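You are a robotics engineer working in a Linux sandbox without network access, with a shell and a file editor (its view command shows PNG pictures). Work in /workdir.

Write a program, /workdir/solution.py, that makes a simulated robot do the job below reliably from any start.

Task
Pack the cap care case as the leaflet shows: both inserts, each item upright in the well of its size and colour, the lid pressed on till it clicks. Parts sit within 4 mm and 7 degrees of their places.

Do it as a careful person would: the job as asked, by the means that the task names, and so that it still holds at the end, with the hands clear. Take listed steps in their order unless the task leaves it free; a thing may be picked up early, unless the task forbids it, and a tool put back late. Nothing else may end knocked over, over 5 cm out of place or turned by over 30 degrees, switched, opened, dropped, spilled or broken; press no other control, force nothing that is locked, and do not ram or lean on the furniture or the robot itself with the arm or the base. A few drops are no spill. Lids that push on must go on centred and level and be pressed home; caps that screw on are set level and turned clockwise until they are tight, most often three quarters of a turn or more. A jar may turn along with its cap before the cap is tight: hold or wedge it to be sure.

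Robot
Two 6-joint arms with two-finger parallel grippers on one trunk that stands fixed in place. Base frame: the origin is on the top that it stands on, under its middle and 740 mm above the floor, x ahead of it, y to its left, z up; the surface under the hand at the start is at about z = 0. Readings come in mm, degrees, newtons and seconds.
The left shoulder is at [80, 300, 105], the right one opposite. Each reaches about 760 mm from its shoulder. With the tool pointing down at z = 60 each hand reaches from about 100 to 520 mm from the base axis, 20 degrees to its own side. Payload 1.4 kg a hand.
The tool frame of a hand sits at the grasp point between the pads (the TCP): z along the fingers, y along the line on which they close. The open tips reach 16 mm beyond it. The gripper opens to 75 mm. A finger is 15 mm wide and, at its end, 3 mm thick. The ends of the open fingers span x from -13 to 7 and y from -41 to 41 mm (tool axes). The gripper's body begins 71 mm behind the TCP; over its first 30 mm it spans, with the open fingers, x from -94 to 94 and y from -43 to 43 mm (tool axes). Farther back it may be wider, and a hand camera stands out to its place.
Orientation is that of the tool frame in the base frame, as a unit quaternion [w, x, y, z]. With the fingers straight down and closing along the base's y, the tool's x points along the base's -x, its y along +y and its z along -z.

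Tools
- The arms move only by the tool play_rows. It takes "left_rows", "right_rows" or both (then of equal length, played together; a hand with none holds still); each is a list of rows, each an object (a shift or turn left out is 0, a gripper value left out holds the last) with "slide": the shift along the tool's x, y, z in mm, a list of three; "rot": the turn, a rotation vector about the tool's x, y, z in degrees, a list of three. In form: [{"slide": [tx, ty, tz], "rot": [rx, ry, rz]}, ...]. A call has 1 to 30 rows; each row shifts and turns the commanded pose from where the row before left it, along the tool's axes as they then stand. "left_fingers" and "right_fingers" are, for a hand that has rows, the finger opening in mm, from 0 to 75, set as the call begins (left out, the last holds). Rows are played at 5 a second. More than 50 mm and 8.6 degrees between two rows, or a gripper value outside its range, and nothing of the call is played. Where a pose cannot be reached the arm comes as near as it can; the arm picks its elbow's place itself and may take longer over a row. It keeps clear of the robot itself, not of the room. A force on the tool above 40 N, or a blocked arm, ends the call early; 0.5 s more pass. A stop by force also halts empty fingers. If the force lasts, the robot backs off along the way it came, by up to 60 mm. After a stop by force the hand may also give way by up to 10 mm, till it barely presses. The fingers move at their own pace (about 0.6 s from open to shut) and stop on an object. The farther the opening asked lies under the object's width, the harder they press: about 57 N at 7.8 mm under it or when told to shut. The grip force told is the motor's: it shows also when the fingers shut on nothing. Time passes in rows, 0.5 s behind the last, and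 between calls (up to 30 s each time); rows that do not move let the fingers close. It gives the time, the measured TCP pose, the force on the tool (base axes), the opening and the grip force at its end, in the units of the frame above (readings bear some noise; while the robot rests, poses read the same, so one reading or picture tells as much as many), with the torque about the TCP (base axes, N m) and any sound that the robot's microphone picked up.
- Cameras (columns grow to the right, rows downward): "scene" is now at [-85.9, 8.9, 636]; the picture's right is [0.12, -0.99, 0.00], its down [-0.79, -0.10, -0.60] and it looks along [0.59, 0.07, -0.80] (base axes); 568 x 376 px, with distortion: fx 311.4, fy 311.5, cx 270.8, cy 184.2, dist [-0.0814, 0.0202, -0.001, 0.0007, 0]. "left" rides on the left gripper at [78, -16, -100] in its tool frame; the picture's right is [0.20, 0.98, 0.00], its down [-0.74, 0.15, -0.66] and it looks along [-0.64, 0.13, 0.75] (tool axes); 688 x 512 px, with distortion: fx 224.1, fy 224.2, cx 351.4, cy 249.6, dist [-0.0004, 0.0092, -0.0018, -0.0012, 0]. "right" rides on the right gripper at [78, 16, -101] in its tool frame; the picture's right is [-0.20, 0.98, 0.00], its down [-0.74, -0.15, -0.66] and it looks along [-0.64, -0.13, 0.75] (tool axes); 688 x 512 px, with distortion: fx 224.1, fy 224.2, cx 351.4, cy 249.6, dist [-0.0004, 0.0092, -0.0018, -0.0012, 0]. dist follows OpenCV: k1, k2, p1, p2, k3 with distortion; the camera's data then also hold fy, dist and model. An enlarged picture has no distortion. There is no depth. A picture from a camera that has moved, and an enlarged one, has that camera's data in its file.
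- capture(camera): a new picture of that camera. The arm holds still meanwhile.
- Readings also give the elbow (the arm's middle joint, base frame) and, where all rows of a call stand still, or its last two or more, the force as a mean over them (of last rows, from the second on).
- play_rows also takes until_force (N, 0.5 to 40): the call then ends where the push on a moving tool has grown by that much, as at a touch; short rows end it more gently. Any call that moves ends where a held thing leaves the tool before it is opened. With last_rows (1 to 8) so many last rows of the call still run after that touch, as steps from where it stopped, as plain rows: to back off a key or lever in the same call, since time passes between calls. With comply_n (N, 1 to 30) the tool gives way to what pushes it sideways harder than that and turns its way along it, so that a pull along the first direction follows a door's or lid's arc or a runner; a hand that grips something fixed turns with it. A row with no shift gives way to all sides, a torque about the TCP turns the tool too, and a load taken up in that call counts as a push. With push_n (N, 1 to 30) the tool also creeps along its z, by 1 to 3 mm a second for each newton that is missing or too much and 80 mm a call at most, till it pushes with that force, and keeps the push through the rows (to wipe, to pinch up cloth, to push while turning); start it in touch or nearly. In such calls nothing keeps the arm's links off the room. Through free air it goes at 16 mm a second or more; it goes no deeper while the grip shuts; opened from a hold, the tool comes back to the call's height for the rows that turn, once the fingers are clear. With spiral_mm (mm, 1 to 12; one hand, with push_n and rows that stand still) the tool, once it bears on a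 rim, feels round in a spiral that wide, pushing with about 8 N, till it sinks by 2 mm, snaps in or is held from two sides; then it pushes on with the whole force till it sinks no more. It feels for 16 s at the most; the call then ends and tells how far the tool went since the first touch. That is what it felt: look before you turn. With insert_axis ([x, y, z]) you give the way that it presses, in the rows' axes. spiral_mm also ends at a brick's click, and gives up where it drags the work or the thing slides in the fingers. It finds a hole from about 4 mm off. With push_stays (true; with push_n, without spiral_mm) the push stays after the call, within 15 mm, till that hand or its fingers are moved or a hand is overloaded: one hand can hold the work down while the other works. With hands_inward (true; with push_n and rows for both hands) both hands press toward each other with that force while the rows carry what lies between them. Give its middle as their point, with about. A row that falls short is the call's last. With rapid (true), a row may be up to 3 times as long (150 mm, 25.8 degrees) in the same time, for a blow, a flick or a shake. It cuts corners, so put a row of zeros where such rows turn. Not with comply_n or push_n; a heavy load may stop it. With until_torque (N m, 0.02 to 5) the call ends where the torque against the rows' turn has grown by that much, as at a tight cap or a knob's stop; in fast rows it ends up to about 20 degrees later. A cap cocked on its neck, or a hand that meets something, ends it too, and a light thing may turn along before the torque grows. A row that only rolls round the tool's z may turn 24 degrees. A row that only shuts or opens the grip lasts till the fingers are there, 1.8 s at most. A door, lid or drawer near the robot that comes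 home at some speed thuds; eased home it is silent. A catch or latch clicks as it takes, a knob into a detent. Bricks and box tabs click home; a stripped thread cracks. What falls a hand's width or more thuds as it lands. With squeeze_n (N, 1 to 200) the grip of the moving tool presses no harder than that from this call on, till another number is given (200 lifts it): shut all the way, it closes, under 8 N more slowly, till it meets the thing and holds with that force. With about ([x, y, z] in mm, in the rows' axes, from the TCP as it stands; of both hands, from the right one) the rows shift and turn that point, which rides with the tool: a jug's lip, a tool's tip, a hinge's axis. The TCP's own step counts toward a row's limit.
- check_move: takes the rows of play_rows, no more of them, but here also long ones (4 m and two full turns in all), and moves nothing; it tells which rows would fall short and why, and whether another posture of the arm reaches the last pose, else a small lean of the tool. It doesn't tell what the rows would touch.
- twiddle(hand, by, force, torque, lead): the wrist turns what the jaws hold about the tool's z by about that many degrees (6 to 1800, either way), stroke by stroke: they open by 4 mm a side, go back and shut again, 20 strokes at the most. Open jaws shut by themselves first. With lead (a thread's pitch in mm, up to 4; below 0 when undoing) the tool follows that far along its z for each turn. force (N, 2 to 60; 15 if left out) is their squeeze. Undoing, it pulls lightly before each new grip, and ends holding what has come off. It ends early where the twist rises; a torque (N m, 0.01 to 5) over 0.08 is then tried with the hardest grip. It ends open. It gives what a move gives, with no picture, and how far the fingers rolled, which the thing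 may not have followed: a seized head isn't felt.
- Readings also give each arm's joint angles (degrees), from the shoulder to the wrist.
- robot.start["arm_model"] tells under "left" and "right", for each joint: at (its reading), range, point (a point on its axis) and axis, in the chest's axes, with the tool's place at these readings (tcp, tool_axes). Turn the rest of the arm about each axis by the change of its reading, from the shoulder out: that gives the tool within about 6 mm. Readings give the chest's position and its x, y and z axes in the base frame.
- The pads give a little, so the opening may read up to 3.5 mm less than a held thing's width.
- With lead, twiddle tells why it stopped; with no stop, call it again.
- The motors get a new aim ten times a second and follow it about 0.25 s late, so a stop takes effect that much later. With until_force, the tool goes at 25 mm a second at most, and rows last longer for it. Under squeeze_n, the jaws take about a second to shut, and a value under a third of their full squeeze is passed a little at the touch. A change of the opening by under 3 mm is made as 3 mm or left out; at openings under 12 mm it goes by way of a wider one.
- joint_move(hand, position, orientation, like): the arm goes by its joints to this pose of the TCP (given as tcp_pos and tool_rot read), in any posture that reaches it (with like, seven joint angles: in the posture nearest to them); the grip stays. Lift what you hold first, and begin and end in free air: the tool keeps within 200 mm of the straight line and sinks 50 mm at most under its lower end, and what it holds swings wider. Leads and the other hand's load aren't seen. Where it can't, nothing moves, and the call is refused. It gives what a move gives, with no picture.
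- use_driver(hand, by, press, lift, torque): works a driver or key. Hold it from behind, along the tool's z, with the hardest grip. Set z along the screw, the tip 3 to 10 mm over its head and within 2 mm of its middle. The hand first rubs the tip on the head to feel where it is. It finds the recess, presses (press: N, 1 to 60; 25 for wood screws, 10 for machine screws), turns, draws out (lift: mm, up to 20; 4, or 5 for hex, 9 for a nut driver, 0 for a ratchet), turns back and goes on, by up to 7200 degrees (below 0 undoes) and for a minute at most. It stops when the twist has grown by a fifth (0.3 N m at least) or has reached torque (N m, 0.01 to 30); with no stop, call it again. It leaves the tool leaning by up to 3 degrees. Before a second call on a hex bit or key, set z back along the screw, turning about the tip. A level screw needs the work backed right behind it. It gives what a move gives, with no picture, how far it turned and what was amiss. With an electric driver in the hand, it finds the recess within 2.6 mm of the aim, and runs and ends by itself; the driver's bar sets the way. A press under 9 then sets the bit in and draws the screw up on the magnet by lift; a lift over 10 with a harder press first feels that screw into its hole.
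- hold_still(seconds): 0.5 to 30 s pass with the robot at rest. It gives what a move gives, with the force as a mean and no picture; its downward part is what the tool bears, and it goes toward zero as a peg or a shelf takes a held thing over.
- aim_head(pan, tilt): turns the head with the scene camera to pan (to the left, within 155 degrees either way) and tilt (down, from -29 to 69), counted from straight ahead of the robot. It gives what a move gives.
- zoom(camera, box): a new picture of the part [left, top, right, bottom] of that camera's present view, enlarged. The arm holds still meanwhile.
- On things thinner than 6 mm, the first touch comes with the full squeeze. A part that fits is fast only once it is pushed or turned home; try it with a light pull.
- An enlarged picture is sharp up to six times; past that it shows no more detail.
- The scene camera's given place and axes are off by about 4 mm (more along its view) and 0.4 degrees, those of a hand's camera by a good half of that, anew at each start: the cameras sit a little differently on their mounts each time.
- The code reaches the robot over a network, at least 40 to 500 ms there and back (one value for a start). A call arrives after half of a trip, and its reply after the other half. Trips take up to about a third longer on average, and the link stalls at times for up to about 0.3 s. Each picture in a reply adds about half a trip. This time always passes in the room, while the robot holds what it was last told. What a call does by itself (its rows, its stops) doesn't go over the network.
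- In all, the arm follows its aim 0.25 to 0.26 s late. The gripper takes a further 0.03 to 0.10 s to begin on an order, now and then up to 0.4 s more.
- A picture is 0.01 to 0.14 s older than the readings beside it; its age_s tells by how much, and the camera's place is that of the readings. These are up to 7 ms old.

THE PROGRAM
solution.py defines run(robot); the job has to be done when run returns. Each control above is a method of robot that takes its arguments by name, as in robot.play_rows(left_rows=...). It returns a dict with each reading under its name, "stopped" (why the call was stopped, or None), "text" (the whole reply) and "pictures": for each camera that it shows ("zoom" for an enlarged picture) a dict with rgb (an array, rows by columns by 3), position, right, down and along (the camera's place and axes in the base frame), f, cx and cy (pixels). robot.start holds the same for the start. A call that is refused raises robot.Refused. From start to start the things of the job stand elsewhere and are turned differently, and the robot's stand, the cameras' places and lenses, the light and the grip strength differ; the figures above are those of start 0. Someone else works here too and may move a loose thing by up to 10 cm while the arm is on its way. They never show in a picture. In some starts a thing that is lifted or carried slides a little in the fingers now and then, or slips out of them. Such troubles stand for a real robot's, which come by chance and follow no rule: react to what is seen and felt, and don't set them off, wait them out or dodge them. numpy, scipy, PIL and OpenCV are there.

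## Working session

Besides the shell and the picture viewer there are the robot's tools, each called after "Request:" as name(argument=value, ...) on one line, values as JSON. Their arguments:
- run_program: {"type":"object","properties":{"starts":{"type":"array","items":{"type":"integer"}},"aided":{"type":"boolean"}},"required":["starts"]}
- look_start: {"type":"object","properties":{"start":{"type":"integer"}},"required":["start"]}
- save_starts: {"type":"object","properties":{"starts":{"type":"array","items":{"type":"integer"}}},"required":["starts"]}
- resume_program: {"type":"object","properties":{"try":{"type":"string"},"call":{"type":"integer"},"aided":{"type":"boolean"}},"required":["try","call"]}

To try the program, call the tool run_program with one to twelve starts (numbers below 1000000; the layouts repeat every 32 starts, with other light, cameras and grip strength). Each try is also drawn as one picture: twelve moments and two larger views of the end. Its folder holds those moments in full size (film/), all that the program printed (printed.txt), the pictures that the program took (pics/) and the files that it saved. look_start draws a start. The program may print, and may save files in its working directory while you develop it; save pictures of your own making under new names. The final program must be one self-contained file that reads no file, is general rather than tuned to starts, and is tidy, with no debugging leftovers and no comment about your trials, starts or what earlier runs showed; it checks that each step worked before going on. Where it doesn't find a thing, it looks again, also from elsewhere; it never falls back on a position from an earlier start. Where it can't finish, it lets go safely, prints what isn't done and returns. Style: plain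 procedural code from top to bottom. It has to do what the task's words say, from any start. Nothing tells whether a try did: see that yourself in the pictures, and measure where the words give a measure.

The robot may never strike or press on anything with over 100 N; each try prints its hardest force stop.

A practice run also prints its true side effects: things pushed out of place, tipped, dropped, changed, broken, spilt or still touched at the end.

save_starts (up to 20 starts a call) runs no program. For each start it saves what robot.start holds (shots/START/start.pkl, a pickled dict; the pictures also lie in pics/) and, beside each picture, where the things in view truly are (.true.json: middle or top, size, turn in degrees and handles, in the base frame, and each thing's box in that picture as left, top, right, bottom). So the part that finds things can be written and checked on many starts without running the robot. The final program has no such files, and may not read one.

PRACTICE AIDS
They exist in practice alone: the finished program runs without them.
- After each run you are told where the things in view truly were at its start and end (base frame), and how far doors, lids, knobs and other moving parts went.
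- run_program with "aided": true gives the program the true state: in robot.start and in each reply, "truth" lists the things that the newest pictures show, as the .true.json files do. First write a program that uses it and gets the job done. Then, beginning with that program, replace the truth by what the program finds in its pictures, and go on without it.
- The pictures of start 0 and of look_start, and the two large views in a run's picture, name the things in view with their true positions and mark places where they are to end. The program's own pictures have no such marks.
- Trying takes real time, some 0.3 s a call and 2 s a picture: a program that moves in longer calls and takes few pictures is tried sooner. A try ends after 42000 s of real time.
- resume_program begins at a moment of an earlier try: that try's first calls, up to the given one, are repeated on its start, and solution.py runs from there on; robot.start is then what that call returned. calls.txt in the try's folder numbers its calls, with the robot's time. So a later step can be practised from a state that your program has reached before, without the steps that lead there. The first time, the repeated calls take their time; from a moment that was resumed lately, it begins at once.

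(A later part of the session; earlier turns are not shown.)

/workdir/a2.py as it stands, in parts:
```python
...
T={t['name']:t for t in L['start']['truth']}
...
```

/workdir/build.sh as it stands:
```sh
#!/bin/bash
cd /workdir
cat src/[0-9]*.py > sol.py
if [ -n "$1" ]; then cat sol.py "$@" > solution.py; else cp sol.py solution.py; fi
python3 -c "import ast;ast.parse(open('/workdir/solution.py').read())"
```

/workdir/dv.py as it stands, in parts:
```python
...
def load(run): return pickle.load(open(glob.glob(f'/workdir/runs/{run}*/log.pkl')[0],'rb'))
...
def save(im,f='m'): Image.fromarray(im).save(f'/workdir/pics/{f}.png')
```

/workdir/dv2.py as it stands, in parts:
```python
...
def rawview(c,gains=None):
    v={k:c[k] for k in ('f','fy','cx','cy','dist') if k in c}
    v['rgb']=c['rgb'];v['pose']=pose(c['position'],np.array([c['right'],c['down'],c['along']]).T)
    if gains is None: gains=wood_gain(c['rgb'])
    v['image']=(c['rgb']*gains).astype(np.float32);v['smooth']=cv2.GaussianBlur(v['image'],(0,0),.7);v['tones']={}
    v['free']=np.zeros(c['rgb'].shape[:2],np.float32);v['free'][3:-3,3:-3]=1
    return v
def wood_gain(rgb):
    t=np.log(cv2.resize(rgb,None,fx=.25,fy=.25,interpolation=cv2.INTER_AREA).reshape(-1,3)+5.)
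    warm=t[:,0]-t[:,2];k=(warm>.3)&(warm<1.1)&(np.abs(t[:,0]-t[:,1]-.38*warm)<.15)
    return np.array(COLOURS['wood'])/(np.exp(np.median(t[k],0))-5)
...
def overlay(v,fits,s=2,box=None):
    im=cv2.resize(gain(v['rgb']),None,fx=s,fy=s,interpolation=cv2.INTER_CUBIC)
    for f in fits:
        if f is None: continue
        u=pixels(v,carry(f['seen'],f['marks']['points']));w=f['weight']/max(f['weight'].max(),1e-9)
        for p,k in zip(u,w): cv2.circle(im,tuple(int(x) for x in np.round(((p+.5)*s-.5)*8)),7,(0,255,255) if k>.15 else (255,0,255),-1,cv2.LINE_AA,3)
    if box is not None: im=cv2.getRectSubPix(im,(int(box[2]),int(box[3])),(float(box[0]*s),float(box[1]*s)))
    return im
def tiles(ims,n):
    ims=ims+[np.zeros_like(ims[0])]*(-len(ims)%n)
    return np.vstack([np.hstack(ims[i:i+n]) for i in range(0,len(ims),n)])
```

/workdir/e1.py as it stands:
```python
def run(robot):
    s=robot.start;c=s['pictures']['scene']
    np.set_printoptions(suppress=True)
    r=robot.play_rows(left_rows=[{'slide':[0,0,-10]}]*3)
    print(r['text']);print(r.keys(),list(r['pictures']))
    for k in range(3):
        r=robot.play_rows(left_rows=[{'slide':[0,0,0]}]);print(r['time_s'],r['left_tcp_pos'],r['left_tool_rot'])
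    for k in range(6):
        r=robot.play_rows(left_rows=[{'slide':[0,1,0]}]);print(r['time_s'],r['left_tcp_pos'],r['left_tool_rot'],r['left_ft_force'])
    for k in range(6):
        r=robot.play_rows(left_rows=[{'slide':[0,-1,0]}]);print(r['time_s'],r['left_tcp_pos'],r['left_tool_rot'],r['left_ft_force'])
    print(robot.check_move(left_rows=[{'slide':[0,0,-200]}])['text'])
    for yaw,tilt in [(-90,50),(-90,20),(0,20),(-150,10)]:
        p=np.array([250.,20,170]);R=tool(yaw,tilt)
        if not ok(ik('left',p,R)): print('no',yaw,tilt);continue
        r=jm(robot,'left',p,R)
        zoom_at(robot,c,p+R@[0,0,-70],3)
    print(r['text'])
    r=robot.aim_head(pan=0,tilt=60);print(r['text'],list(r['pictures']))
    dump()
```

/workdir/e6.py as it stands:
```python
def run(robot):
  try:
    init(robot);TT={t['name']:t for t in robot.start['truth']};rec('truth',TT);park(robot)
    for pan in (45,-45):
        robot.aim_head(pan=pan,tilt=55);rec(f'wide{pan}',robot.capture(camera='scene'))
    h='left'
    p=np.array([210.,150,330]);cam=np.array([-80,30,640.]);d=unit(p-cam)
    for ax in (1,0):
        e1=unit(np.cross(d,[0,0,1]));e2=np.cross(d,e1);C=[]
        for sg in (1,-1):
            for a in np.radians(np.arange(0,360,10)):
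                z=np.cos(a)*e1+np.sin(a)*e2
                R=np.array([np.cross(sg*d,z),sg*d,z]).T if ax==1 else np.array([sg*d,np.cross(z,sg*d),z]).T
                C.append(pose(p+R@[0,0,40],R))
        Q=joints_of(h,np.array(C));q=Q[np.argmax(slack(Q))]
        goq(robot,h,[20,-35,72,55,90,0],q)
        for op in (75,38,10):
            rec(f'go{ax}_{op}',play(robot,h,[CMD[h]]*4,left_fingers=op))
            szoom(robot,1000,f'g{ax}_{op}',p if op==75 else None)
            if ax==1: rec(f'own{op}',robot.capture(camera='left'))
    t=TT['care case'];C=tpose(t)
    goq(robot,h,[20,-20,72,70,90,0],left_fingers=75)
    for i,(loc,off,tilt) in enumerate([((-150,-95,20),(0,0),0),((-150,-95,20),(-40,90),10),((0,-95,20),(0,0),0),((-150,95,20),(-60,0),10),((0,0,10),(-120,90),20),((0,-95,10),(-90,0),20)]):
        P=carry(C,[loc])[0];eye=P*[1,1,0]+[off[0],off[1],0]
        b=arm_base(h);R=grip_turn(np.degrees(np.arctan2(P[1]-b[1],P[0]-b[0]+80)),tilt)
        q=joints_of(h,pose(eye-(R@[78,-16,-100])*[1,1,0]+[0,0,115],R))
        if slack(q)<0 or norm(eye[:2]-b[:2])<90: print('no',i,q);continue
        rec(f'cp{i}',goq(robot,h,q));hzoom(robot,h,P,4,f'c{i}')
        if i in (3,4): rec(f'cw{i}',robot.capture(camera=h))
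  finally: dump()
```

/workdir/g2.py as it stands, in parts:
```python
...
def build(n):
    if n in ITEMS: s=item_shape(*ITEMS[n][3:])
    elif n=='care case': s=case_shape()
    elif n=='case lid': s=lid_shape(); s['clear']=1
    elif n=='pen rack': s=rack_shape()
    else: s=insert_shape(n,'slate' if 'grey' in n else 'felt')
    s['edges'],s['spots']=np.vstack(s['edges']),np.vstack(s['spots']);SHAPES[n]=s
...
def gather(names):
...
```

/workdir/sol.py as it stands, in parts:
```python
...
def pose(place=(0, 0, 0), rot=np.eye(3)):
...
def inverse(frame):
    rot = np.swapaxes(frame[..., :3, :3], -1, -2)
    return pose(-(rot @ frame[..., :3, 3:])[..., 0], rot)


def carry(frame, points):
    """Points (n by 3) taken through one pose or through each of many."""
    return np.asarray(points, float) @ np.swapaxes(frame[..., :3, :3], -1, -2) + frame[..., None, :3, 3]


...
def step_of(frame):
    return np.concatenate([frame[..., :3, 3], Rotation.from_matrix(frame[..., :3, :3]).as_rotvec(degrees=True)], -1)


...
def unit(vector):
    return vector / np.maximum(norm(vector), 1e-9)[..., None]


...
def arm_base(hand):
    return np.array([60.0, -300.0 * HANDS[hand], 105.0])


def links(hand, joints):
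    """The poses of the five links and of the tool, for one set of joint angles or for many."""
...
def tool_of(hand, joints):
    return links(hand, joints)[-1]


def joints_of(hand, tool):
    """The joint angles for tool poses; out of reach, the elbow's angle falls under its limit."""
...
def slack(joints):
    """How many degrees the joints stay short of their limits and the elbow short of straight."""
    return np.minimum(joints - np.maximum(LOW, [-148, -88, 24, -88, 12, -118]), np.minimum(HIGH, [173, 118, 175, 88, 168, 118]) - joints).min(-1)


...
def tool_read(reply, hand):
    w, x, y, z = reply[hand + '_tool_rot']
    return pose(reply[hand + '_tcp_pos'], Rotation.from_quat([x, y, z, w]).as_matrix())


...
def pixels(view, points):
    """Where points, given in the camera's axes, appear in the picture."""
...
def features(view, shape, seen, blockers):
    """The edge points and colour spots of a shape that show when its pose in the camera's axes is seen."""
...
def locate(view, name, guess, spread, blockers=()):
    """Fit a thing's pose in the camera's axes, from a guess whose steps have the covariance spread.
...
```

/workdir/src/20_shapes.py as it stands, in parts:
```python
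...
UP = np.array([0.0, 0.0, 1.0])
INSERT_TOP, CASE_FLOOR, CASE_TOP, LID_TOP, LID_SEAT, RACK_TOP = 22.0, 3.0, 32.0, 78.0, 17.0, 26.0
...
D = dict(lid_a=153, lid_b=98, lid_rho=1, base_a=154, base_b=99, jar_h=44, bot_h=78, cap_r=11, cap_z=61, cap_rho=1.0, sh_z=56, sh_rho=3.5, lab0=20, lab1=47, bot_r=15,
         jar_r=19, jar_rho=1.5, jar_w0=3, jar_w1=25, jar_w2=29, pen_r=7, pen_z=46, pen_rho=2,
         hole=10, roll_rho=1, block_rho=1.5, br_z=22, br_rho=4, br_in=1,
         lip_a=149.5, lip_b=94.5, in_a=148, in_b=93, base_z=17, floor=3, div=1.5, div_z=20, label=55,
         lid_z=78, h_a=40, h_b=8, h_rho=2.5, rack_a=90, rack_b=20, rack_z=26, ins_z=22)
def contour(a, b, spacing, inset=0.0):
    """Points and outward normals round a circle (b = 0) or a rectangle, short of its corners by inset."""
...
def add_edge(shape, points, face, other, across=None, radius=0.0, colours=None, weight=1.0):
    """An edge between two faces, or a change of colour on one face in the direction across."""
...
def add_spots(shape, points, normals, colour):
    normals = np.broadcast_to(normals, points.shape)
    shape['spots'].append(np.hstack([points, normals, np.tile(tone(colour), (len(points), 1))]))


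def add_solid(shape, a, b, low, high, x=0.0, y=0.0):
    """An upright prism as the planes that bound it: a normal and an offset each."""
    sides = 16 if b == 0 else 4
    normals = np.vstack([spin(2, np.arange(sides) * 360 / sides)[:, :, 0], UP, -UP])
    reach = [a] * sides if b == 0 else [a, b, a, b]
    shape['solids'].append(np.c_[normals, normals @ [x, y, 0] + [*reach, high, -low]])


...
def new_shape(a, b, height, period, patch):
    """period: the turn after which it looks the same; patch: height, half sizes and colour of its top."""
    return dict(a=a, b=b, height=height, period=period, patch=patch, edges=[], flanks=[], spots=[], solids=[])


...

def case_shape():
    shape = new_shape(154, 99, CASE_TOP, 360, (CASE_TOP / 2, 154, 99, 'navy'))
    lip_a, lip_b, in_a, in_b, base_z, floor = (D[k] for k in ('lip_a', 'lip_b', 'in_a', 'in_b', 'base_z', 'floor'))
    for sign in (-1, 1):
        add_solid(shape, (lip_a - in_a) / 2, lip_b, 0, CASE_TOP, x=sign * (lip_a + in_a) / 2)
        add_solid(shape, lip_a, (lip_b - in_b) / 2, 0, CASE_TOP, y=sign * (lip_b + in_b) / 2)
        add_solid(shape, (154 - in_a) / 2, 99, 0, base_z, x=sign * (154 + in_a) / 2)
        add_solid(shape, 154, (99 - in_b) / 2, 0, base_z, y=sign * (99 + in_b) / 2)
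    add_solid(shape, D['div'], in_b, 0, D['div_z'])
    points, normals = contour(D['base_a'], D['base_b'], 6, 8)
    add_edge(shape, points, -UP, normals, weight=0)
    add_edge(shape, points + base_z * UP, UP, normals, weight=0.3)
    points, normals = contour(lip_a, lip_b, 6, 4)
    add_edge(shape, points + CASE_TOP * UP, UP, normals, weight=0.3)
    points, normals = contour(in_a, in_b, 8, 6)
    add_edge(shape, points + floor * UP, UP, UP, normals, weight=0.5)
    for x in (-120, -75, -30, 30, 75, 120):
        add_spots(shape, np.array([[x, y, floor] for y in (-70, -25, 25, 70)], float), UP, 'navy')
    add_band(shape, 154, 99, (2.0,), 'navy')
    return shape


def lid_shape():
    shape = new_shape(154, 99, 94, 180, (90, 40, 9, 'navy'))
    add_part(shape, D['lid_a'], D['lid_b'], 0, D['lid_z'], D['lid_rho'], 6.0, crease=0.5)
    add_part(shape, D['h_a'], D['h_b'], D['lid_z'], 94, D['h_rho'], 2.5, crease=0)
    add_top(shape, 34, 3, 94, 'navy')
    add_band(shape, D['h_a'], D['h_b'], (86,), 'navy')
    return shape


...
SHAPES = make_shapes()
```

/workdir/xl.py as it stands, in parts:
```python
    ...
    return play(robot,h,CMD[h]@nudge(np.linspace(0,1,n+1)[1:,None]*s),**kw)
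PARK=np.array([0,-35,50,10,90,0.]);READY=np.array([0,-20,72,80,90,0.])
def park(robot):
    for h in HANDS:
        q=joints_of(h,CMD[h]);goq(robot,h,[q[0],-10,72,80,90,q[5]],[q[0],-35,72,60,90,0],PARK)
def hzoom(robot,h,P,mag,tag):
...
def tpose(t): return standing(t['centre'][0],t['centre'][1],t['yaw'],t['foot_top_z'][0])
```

View /workdir/pics/m.png

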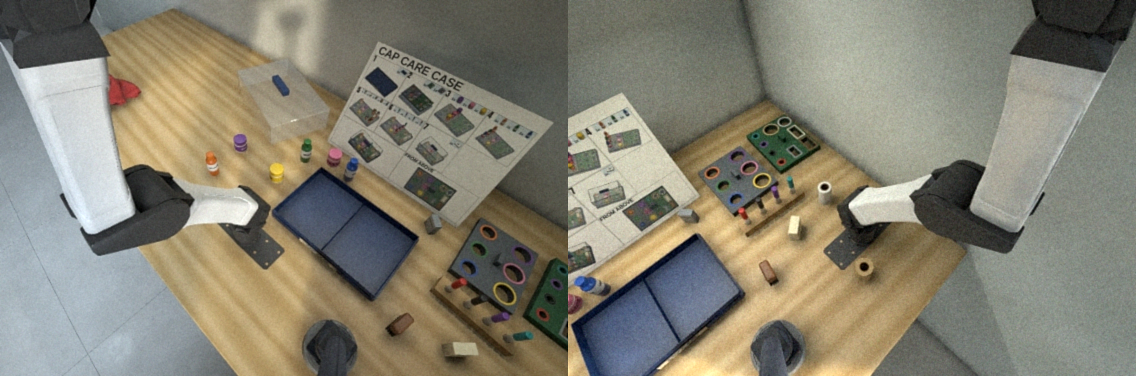

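```bash
cd /workdir
sed -i 's/PARK=np.array(\[0,-35,50,10,90,0.\])/PARK=np.array([0,-35,80,20,90,0.])/; s/\[q\[0\],-35,72,60,90,0\]/[q[0],-30,80,60,90,0]/' xl.py && sed -i 's/\[20,-35,72,55,90,0\],q)/[20,-25,80,55,90,0],q)/; s/p=np.array(\[210.,150,330\])/p=np.array([260.,130,330])/; s/ or norm(eye\[:2\]-b\[:2\])<90/ or norm(eye[:2]-b[:2])<45/' e6.py && ./build.sh xl.py e6.py && python3 - <<'EOF'
from sol import *
h='left';p=np.array([260.,130,330]);cam=np.array([-80,30,640.]);d=unit(p-cam)
for ax in (1,0):
        e1=unit(np.cross(d,[0,0,1]));e2=np.cross(d,e1);C=[]
        for sg in (1,-1):
            for a in np.radians(np.arange(0,360,10)):
                z=np.cos(a)*e1+np.sin(a)*e2
                R=np.array([np.cross(sg*d,z),sg*d,z]).T if ax==1 else np.array([sg*d,np.cross(z,sg*d),z]).T
                C.append(pose(p+R@[0,0,40],R))
        Q=joints_of(h,np.array(C));q=Q[np.argmax(slack(Q))];print(q,links(h,q)[4][:3,3]-arm_base(h),tool_of(h,q)[:3,3])
EOF
```

```text
[ 14.62777844 -41.49586313 145.35308238 -34.67106923  46.42585752
  57.63204014] [161.09637656 -42.04587647 223.6070335 ] [279.24719571  96.48118541 340.29730672]
[ 28.25048917 -50.37135351 141.13077485 -10.35251746  51.65512143
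 -42.40234745] [119.27873498 -64.09208855 237.46120647] [275.50244125  93.49874662 335.22807964]
```

Request:
run_program(starts=[7], aided=true)

```text
start 7: the program ran to its end; ended at 51 s after 40 calls; force stops 0; side effects: none; picture: runs/013_start7/film.png
truly, at the start (base frame, mm): care case middle [235.0, 140.0, 16.0], turned -90.0 degrees; grey insert middle [410.0, -175.0, 21.0], turned -90.0 degrees; wash bottle middle [372.0, 223.0, 39.0], turned -163.0 degrees; rinse bottle middle [338.0, 352.0, 39.0], turned 157.0 degrees; proofer bottle middle [122.0, 505.0, 39.0], turned 160.0 degrees; wax jar middle [231.0, 365.0, 22.0], turned -122.0 degrees; paste jar middle [385.0, 286.0, 22.0], turned 120.0 degrees; balm jar middle [236.0, 517.0, 22.0], turned -163.0 degrees; green insert middle [428.0, -350.0, 21.0], turned -93.0 degrees; red fabric pen middle [267.0, -117.0, 44.0], turned -94.0 degrees; black fabric pen middle [264.0, -162.0, 44.0], turned -94.0 degrees; purple fabric pen middle [261.0, -207.0, 44.0], turned -94.0 degrees; teal fabric pen middle [259.0, -252.0, 44.0], turned -94.0 degrees; suede eraser middle [390.0, -18.0, 22.0], turned -47.0 degrees; sweatband tape middle [-9.0, -231.0, 21.0], turned 159.0 degrees; felt brush middle [133.0, -77.0, 22.0], turned 78.0 degrees
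truly, at the end (base frame, mm): care case middle [235.0, 140.0, 16.0], turned -90.0 degrees; grey insert middle [410.0, -175.0, 21.0], turned -90.0 degrees; wash bottle middle [372.0, 223.0, 39.0], turned -163.0 degrees; rinse bottle middle [338.0, 352.0, 39.0], turned 157.0 degrees; wax jar middle [231.0, 365.0, 22.0], turned -122.0 degrees; paste jar middle [385.0, 286.0, 22.0], turned 120.0 degrees; balm jar middle [236.0, 517.0, 22.0], turned -163.0 degrees; green insert middle [428.0, -350.0, 21.0], turned -93.0 degrees; red fabric pen middle [267.0, -117.0, 44.0], turned -94.0 degrees; black fabric pen middle [264.0, -162.0, 44.0], turned -94.0 degrees; purple fabric pen middle [261.0, -207.0, 44.0], turned -94.0 degrees; teal fabric pen middle [259.0, -252.0, 44.0], turned -94.0 degrees; suede eraser middle [390.0, -18.0, 22.0], turned -47.0 degrees; felt brush middle [133.0, -77.0, 22.0], turned 78.0 degrees; stain soap middle [174.0, -189.0, 22.0], turned 41.0 degrees; lint refill middle [192.0, -305.0, 30.0], turned 36.0 degrees
left 18 rows t 4.2 err [0.6 0.5 2.6 0.1 0.5 0.3]
right 18 rows t 8.4 err [-1.7 -0.9 -2.4  0.1 -0.1  0.1]
left 20 rows t 16.8 err [-0.3 -2.1  1.2 -0.3  0.3  0.3]
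left 24 rows t 29.3 err [ 0.1  1.1  1.6 -0.1  0.4 -0.4]
left 13 rows t 38.8 err [-0.1 -0.8  0.4  0.3 -0.1  0.1]
left 9 rows t 41.3 err [ 0.5 -2.2 -1.4 -0.  -0.2 -0. ]
left 3 rows t 42.6 err [ 0.  -0.9 -1.8 -0.3  0.1 -0.1]
left 10 rows t 45.3 err [ 0.3  0.6 -0.2  0.4 -0.  -0.2]
left 8 rows t 47.6 err [-0.2 -1.9  0.8 -0.2  0.  -0.2]
left 6 rows t 49.6 err [-1.1 -1.2 -0.3  0.1  0.3 -0.2]
left 4 rows t 51.2 err [-0.   2.1  0.3  0.1  0.3  0.2]
```

```bash
cd /workdir && python3 - <<'EOF'
from dv2 import *
L=dict(load('013'))
ims=[]
for ax in (1,0):
  for op in (75,10):
    c=L[f'g{ax}_{op}']['pictures']['zoom'];T=tool_read(L[f'go{ax}_{op}'],'left');v=rawview(c,np.ones(3))
    res=.3
    u,w=np.meshgrid(np.arange(-110,110,res),np.arange(-130,30,res))
    P=np.stack([u,0*u,w],-1) if ax==1 else np.stack([0*u,u,w],-1)
    m=pixels(v,carry(inverse(v['pose'])@T,P.reshape(-1,3))).reshape(u.shape+(2,)).astype(np.float32)
    im=cv2.remap((255*(c['rgb']/255.)**.5).astype(np.uint8),m[...,0],m[...,1],cv2.INTER_CUBIC)
    for x in range(-100,101,20): i=int((x+110)/res);im[::6,i]=(255,255,0);cv2.putText(im,str(x),(i+2,12),0,.4,(255,0,0))
    for z in range(-120,21,20): i=int((z+130)/res);im[i,::6]=(255,255,0);cv2.putText(im,str(z),(2,i-2),0,.4,(255,0,0))
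    ims.append(im);print(carry(inverse(T),[c['position']]))
save(tiles(ims,2))
EOF
```

```text
[[  -9.57 -477.52  -35.13]]
[[  -8.69 -478.22  -33.33]]
[[-479.13    8.15  -34.71]]
[[-479.03    8.24  -34.77]]
```

View /workdir/pics/m.png

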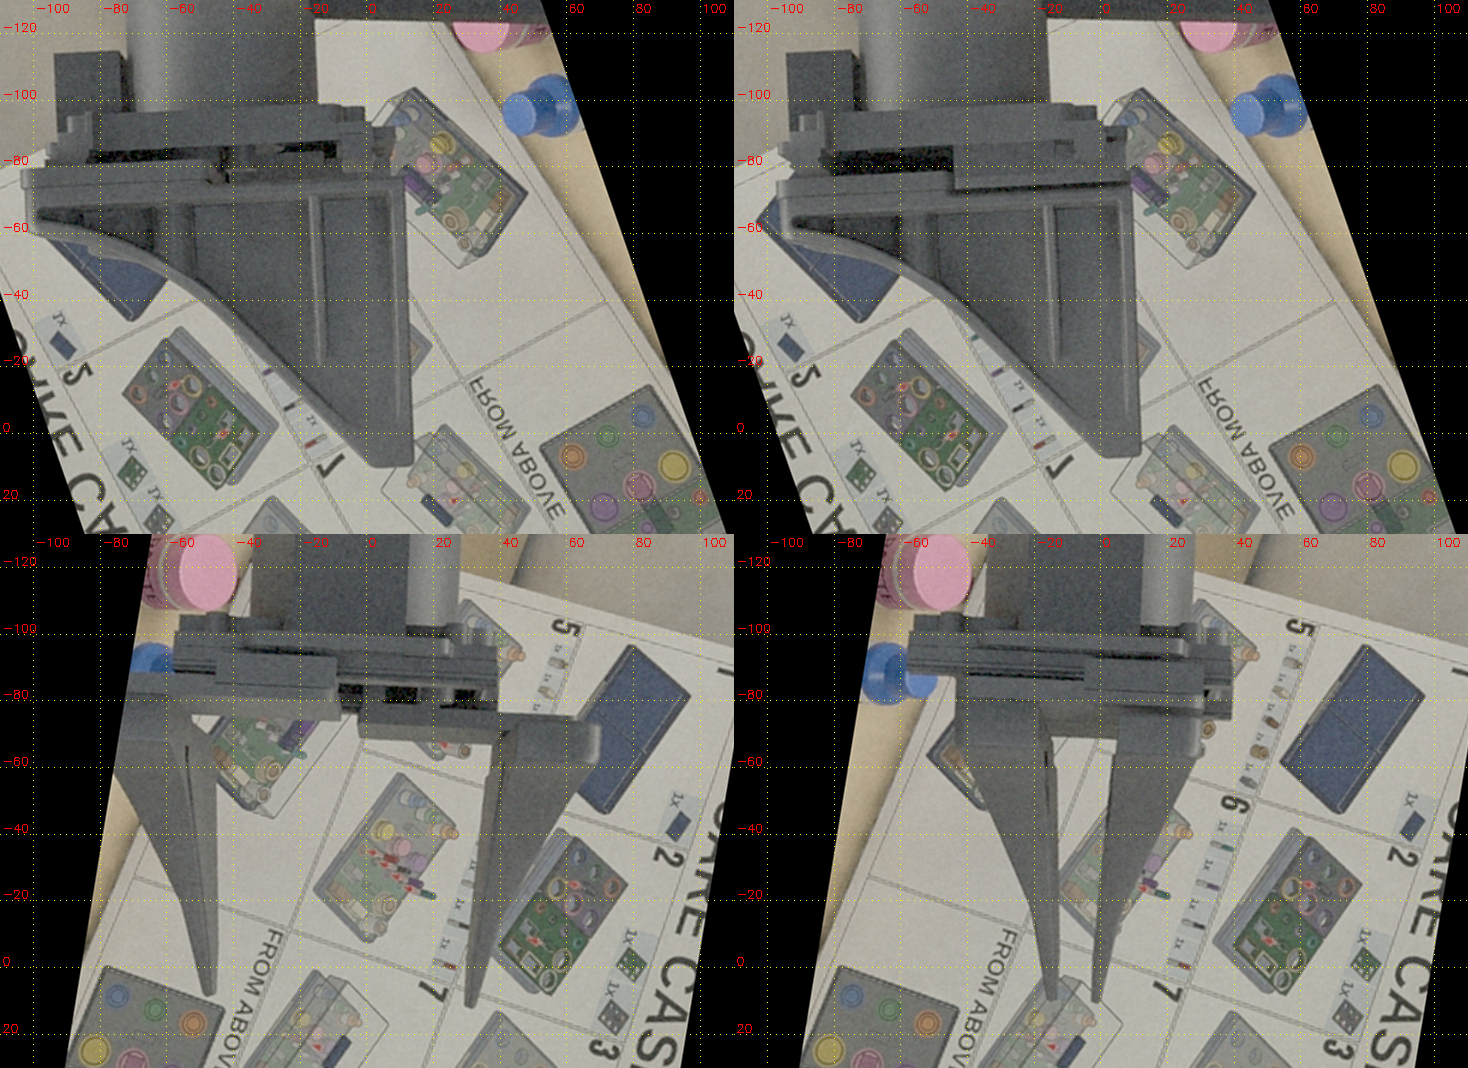

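```bash
cd /workdir
python3 - <<'EOF'
from dv2 import *
L=dict(load('013'))
g=lambda im:(255*(cv2.GaussianBlur(im,(0,0),.8)/255.)**.5).astype(np.uint8)
save(tiles([g(L[k]['pictures']['zoom']['rgb']) for k in ('c0','c1','c3','c5')],2))
save(tiles([cv2.resize(g(L[k]['pictures']['left']['rgb'])[150:400,200:520],None,fx=1.6,fy=1.6,interpolation=cv2.INTER_CUBIC) for k in ('own75','own38','own10')],3),'m2')
EOF
```

```text
(no output)
```

View /workdir/pics/m.png

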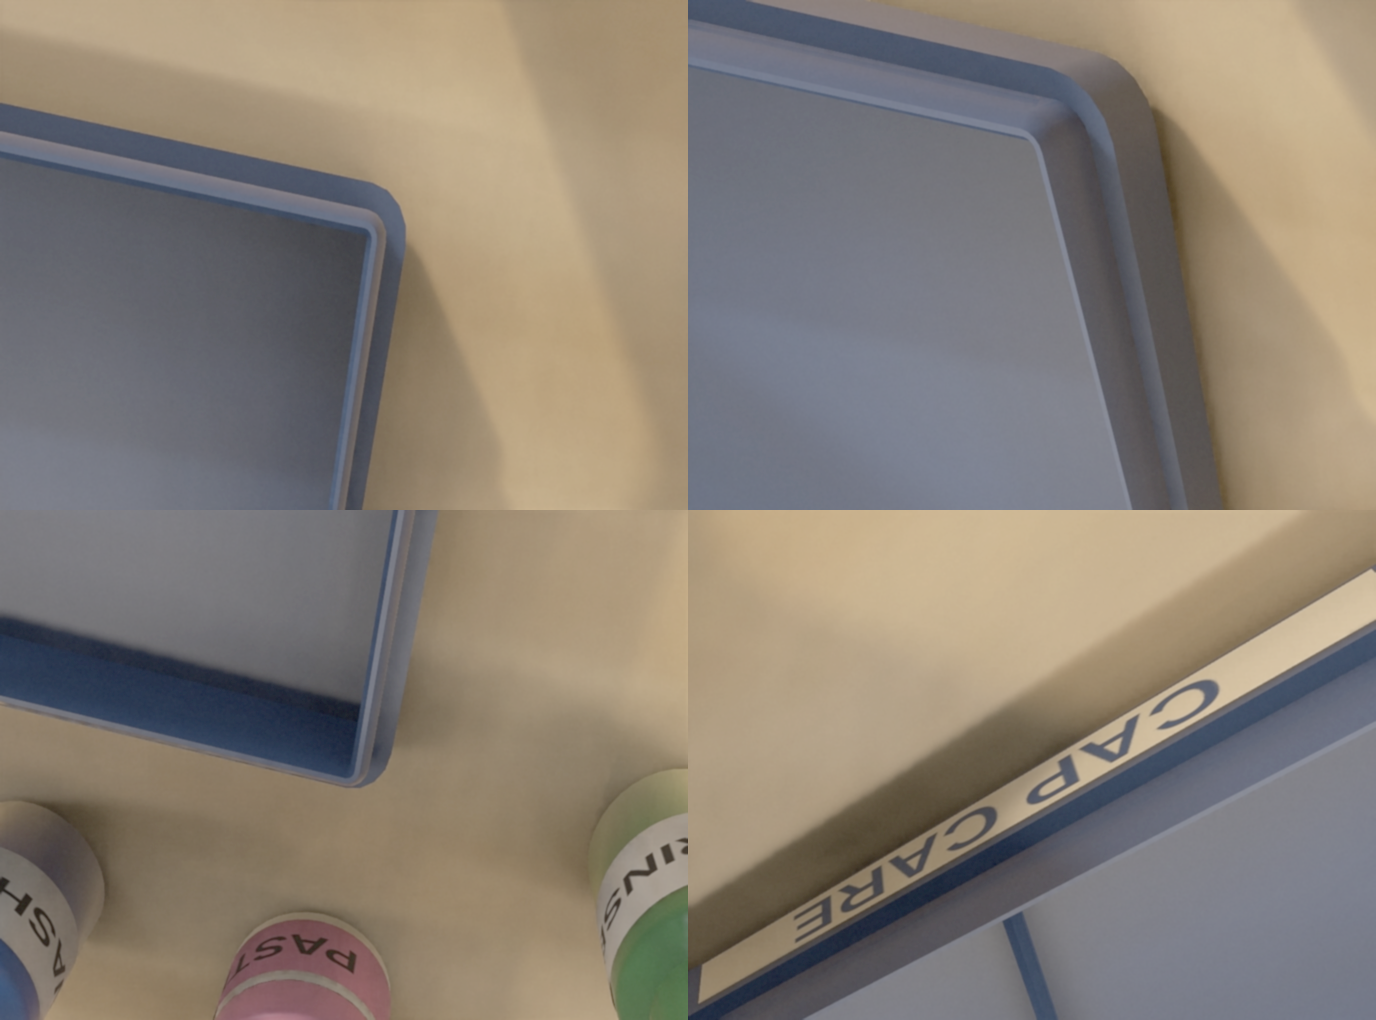

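View /workdir/pics/m2.png

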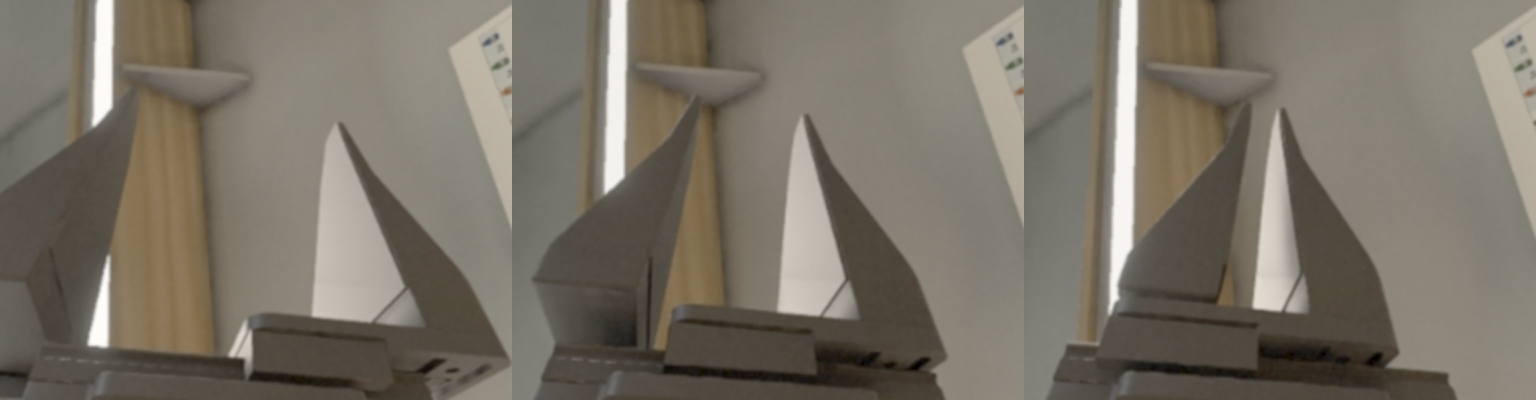

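```bash
cd /workdir && python3 - <<'EOF'
s=open('src/20_shapes.py').read()
a=s.index("def case_shape():");b=s.index("def lid_shape():")
s=s[:a]+'''def case_shape():
    shape = new_shape(154, 99, CASE_TOP, 360, (CASE_TOP / 2, 154, 99, 'navy'))
    lip_a, lip_b, in_a, in_b, base_z, floor = (D[k] for k in ('lip_a', 'lip_b', 'in_a', 'in_b', 'base_z', 'floor'))
    for sign in (-1, 1):
        add_solid(shape, 1, 95, 0, CASE_TOP, x=sign * 149)
        add_solid(shape, 150, 1, 0, CASE_TOP, y=sign * 94)
        add_solid(shape, 3, 99, 0, base_z, x=sign * 151)
        add_solid(shape, 154, 3, 0, base_z, y=sign * 96)
    add_solid(shape, D['div'], in_b, 0, D['div_z'])
    points, normals = contour(D['base_a'], D['base_b'], 7, 8)
    add_edge(shape, points, -UP, normals, weight=0)
    add_edge(shape, points + base_z * UP, UP, normals, weight=0.3)
    points, normals = contour(lip_a, lip_b, 6, 4)
    for sign in (-1, 1):
        add_edge(shape, points + (CASE_TOP - 0.6) * UP, UP, sign * normals, radius=0.6, weight=0)
    points, normals = contour(in_a, in_b, 9, 6)
    add_edge(shape, points + floor * UP, UP, UP, normals, weight=0.3)
    points, normals = contour(D['div'], 90, 7)
    sides = normals[:, 0] ** 2 > 0.5
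    add_edge(shape, points[sides] + D['div_z'] * UP, UP, normals[sides], weight=0)
    for x in (-120, -75, -30, 30, 75, 120):
        add_spots(shape, np.array([[x, y, floor] for y in (-70, -25, 25, 70)], float), UP, 'navy')
    return shape


'''+s[b:]
open('src/20_shapes.py','w').write(s)
EOF
./build.sh; cat > g4.py <<'EOF'
from g2 import *
def lsq(O,keys,its=6,spread=[1,1,1,.2,.2,.2]):
    for it in range(its):
        H=np.eye(len(keys))*.3;g=np.zeros(len(keys));sup=[]
        for n in {o[1] for o in O}: build(n)
        for o in O:
            sp=o[5] if len(o)>5 else spread
            f=o[3]=locate(o[2],o[1],o[3]['seen'],np.diag(sp)**2,o[4]);m=f['marks'];sup.append(f['support']);J=[]
            for k in keys:
                D[k]+=.01;build(o[1]);m2=features(o[2],SHAPES[o[1]],f['start'],o[4]);D[k]-=.01
                pos={i:p for i,p in zip(m2['index'],m2['places'])}
                J.append([((pos.get(i,p)-p)@nn)/.01 for i,p,nn in zip(m['index'],m['places'],m['normals'])])
            build(o[1]);J=np.array(J).T;J[np.abs(J)>30]=0
            A=f['slope'][:,:6];W=f['weight'];P=np.linalg.inv(A.T@(A*W[:,None])+np.diag(1/np.array(sp,float)**2))
            C=J.T@(A*W[:,None]);H+=J.T@(J*W[:,None])-C@P@C.T;g+=J.T@(W*f['shift'])-C@P@(A.T@(W*f['shift']))
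        d=np.linalg.solve(H,g)
        for k,x in zip(keys,d): D[k]+=x
    print({k:f'{D[k]:.2f}+-{s:.2f}' for k,s in zip(keys,np.sqrt(np.diag(np.linalg.inv(H))))},np.round(sup,2))
def more(run,name,keys,sp,first):
    L=dict(load(run));T={n:tpose(t) for n,t in L['truth'].items()};O=[]
    for k in keys:
        c=list(L[k]['pictures'].values())[0];cam='scene' if run=='009' else 'left'
        v=rawview(c,wood_gain(L['start']['pictures'][cam]['rgb']))
        f=locate(v,name,inverse(v['pose'])@T[name],np.diag(first)**2)
        if f: O.append([run,name,v,f,[],sp])
    return O
if __name__=='__main__':
    D.update(lip_a=149,lip_b=94,in_a=148,in_b=93,base_z=17,floor=3,div=1.5,div_z=15);build('care case')
    O=gather(['care case'])+more('009','care case',['z care case','case0','case1','case2','case3'],[1,1,2,.15,.15,.2],[6,6,.5,.1,.1,1])
    lsq(O,['lip_a','lip_b','base_z','floor','div','div_z'],spread=[1,1,2,.15,.15,.2])
    save(tiles([overlay(v,[f],1.3) for s,n,v,f,*b in O][1:5],2),'m2')
EOF
python3 g4.py
```

```text
{'lip_a': '149.59+-0.05', 'lip_b': '94.55+-0.05', 'base_z': '18.15+-0.10', 'floor': '2.82+-0.17', 'div': '2.39+-0.13', 'div_z': '15.70+-0.36'} [0.79 0.7  0.68 0.73 0.87 0.85 0.75 0.78]
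```

View /workdir/pics/m2.png

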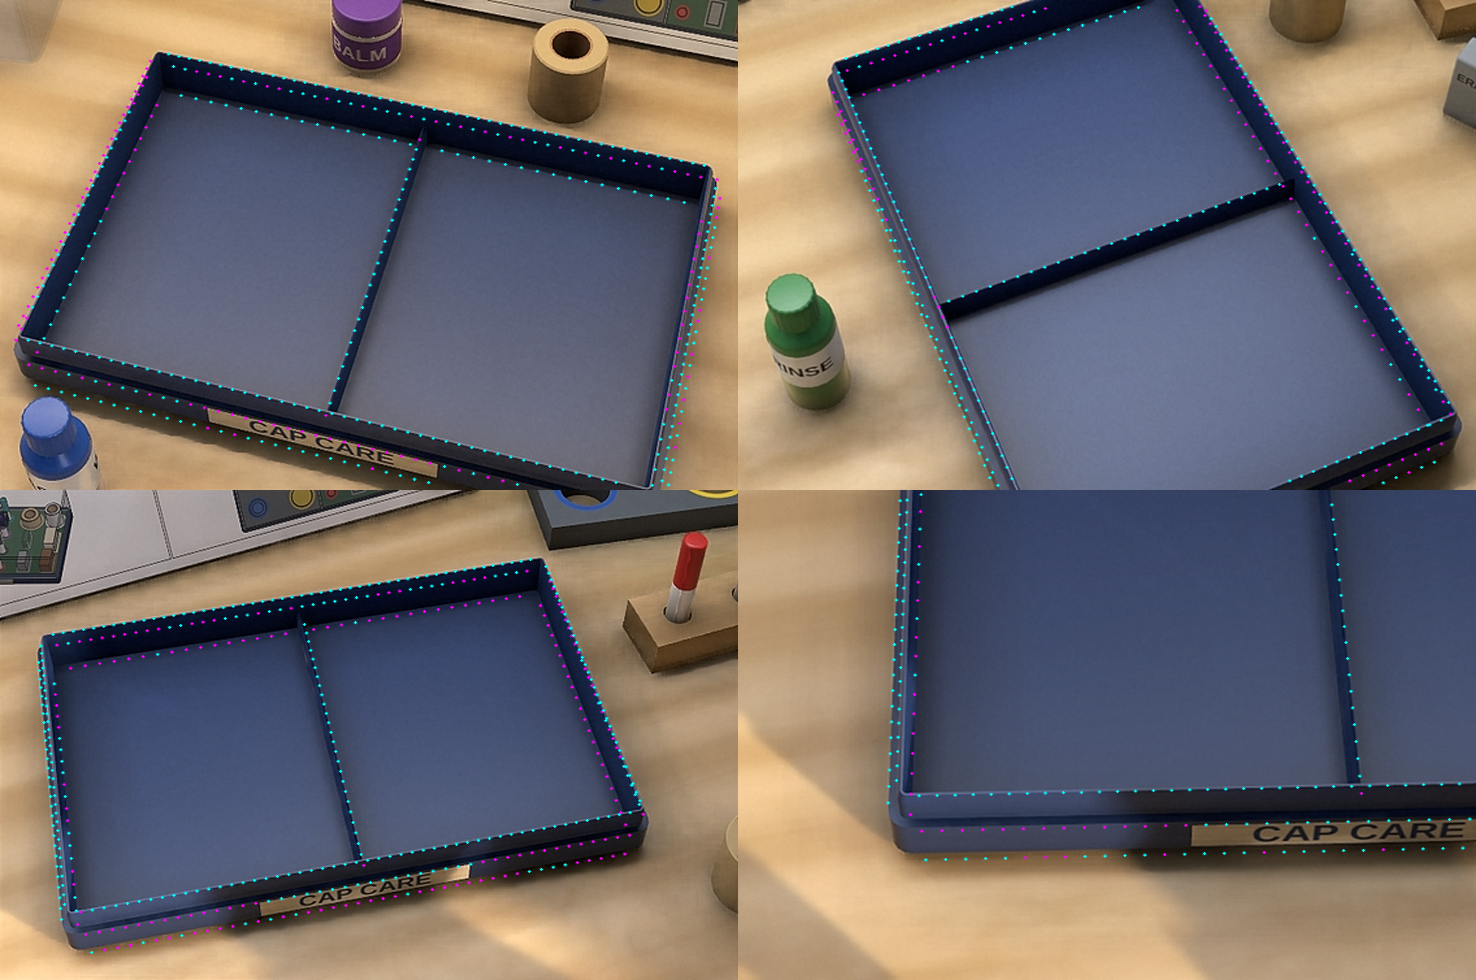

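```bash
cd /workdir && python3 - <<'EOF'
from dv2 import *
L=dict(load('013'))
for k in ('cw3','c3'):
    c=list(L[k]['pictures'].values())[0];print({a:b for a,b in c.items() if a!='rgb'})
for k in ('wide45','g1_75'):
    c=list(L[k]['pictures'].values())[0];print({a:b for a,b in c.items() if a!='rgb'})
for k in ('cp0','cp1','cp2','cp3','cp4','cp5'):
    c=L[k.replace('p','')]['pictures']['zoom'];print(step_of(inverse(tool_read(L[k],'left'))@rawview(c,1)['pose']),L[k]['left_tool_rot'])
c=L['start']['pictures']['left'];print(step_of(inverse(tool_read(L['start'],'left'))@rawview(c,1)['pose']))
# pixel convention: base picture against zoom
for a,b in ((L['cw3']['pictures']['left'],L['c3']['pictures']['zoom']),(L['cw4']['pictures']['left'],L['c4']['pictures']['zoom'])):
    va,vb=rawview(a,1),rawview(b,1)
    u,w=np.meshgrid(np.arange(688.),np.arange(510.));d=np.stack([(u-b['cx'])/b['f'],(w-b['cy'])/b['f'],1+0*u],-1)*100
    m=pixels(va,d@(va['pose'][:3,:3].T@vb['pose'][:3,:3]).T).astype(np.float32)
    A=cv2.remap(a['rgb'].astype(np.float32),m[...,0],m[...,1],cv2.INTER_CUBIC).mean(-1);B=cv2.GaussianBlur(b['rgb'].astype(np.float32).mean(-1),(0,0),3)
    W=np.eye(2,3,dtype=np.float32);cc,W=cv2.findTransformECC(B,A,W,cv2.MOTION_TRANSLATION);print(cc,W[:,2]/4)
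EOF
cat a2.py | head -30; python3 - <<'EOF'
import pickle,numpy as np
for s in (0,3,6): 
    st=pickle.load(open(f'/workdir/shots/{s}/start.pkl','rb'));print({k:v for k,v in st['pictures']['left'].items() if k in('f','fy','cx','cy','dist','age_s')})
EOF
```

```text
{'position': array([268.8, 287.5, 199.2]), 'right': array([-0.17,  0.98, -0.03]), 'down': array([0.62, 0.13, 0.78]), 'along': array([ 0.77,  0.12, -0.63]), 'f': 224.1, 'cx': 351.4, 'cy': 249.6, 'fy': 224.2, 'dist': array([-0.  ,  0.01, -0.  , -0.  ,  0.  ]), 'model': 'radial', 'age_s': 0.038}
{'position': array([268.8, 287.5, 199.1]), 'right': array([-0.17,  0.98, -0.03]), 'down': array([0.62, 0.13, 0.78]), 'along': array([ 0.77,  0.12, -0.63]), 'f': 897.9, 'cx': 356.0, 'cy': 819.6, 'age_s': 0.029}
{'position': array([-108.5,   51.3,  633.5]), 'right': array([ 0.71, -0.71,  0.  ]), 'down': array([-0.58, -0.58, -0.57]), 'along': array([ 0.41,  0.4 , -0.82]), 'f': 280.2, 'cx': 270.8, 'cy': 184.2, 'fy': 280.2, 'dist': array([-0.08,  0.02, -0.  ,  0.  ,  0.  ]), 'model': 'radial', 'age_s': 0.052}
{'position': array([-78.4,  25.2, 653.3]), 'right': array([ 0.29, -0.96,  0.  ]), 'down': array([-0.62, -0.19, -0.76]), 'along': array([ 0.72,  0.22, -0.65]), 'f': 989.8, 'cx': 284.1, 'cy': 188.0, 'age_s': 0.031}
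[  78.87  -15.83 -100.52  -34.29  -27.94   74.73] [0.002, 0.031, 1.0, 0.0]
[  79.6   -16.6  -100.    -34.3   -28.06   74.67] [0.086, 0.03, 0.996, 0.0]
[  79.01  -17.08 -100.53  -34.42  -27.95   74.72] [-0.001, 0.381, 0.925, -0.003]
[  79.57  -16.02 -100.24  -34.45  -28.08   74.78] [0.087, 0.012, 0.996, 0.0]
[  79.26  -16.5  -100.86  -34.37  -27.93   74.76] [0.164, 0.271, 0.947, -0.048]
[  79.01  -17.07 -100.78  -34.45  -27.93   74.78] [0.158, 0.379, 0.909, -0.066]
[  79.29  -16.36 -100.37  -34.45  -27.96   74.68]
0.9872912310811545 [-0.23 -0.13]
0.9907607290086915 [-0.09  0.27]
from trk import *
import trk
from scipy.optimize import least_squares
L=dict(load('007'))
T={t['name']:t for t in L['start']['truth']}
out=pickle.load(open('a1.pkl','rb'))
names=['grey insert','green insert']
# geometry params: per well dx,dy,d_outer,d_inner ; outline 4 ; green pose is absorbed by wells
P,N,E,I,TP,TC=world(T,names)
ids=sorted(set(I));wells=[i for i in ids if i%100<20]
G=np.zeros((len(P),3,len(wells)*4+8))
for k,i in enumerate(wells):
    m=(I==i)|(I==i+20);Q=rz(T[names[i//100]]['yaw'])
    G[m,:,4*k]=Q[:,0];G[m,:,4*k+1]=Q[:,1];G[I==i,:,4*k+2]=N[I==i];G[I==i+20,:,4*k+3]=N[I==i+20]
for k in range(2):
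    Q=rz(T[names[k]]['yaw'])
    for j,n in enumerate([(1,0,0),(-1,0,0),(0,1,0),(0,-1,0)]):
        m=(I==50+100*k)&(N@(Q@n)>.9);G[m,:,len(wells)*4+4*k+j]=N[m]
g=np.zeros(G.shape[2]);poses=[(o[2],o[3]) for o in out]
for it in range(3):
    Pg=P+G@g;A=np.eye(len(g))*.05;b=-.05*g;tot=0
    for k,(r,c,_,_,_) in enumerate(out):
        piv=np.array(r['right_tcp_pos']);pos,R,o=fit_cam(c,Pg,N,E,TP,TC,piv,False,*poses[k]);poses[k]=(pos,R)
        u=project(c,Pg,pos,R);n=o['n']
        Jc=np.array([((project(c,Pg,*moved(pos,R,e*.01,piv))-u)*n).sum(1)/.01 for e in np.eye(6)]).T
        Jp=np.array([((project(c,Pg+e*.01,pos,R)-u)*n).sum(1)/.01 for e in np.eye(3)]).T
        Jg=np.einsum('ni,nij->nj',Jp,G);w=o['w']*(1+(o['r']/.375)**2)**2/(1+(o['r']/.7)**2)**2
        Hc=Jc.T@(Jc*w[:,None]);B=Jc.T@(Jg*w[:,None]);A+=Jg.T@(Jg*w[:,None])-B.T@np.linalg.solve(Hc,B);b+=Jg.T@(w*o['r'])-B.T@np.linalg.solve(Hc,Jc.T@(w*o['r']));tot+=o['w'].sum()
    g+=np.linalg.solve(A,b);print(tot)
for k,i in enumerate(wells): print(WELLS[names[i//100]][i%100],g[4*k:4*k+4])
{'f': 224.1, 'cx': 351.4, 'cy': 249.6, 'fy': 224.2, 'dist': array([-0.0004,  0.0092, -0.0018, -0.0012,  0.    ]), 'age_s': 0.102}
{'f': 224.1, 'cx': 351.4, 'cy': 249.6, 'fy': 224.2, 'dist': array([-0.0004,  0.0092, -0.0018, -0.0012,  0.    ]), 'age_s': 0.019}
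{'f': 224.1, 'cx': 351.4, 'cy': 249.6, 'fy': 224.2, 'dist': array([-0.0004,  0.0092, -0.0018, -0.0012,  0.    ]), 'age_s': 0.027}
```

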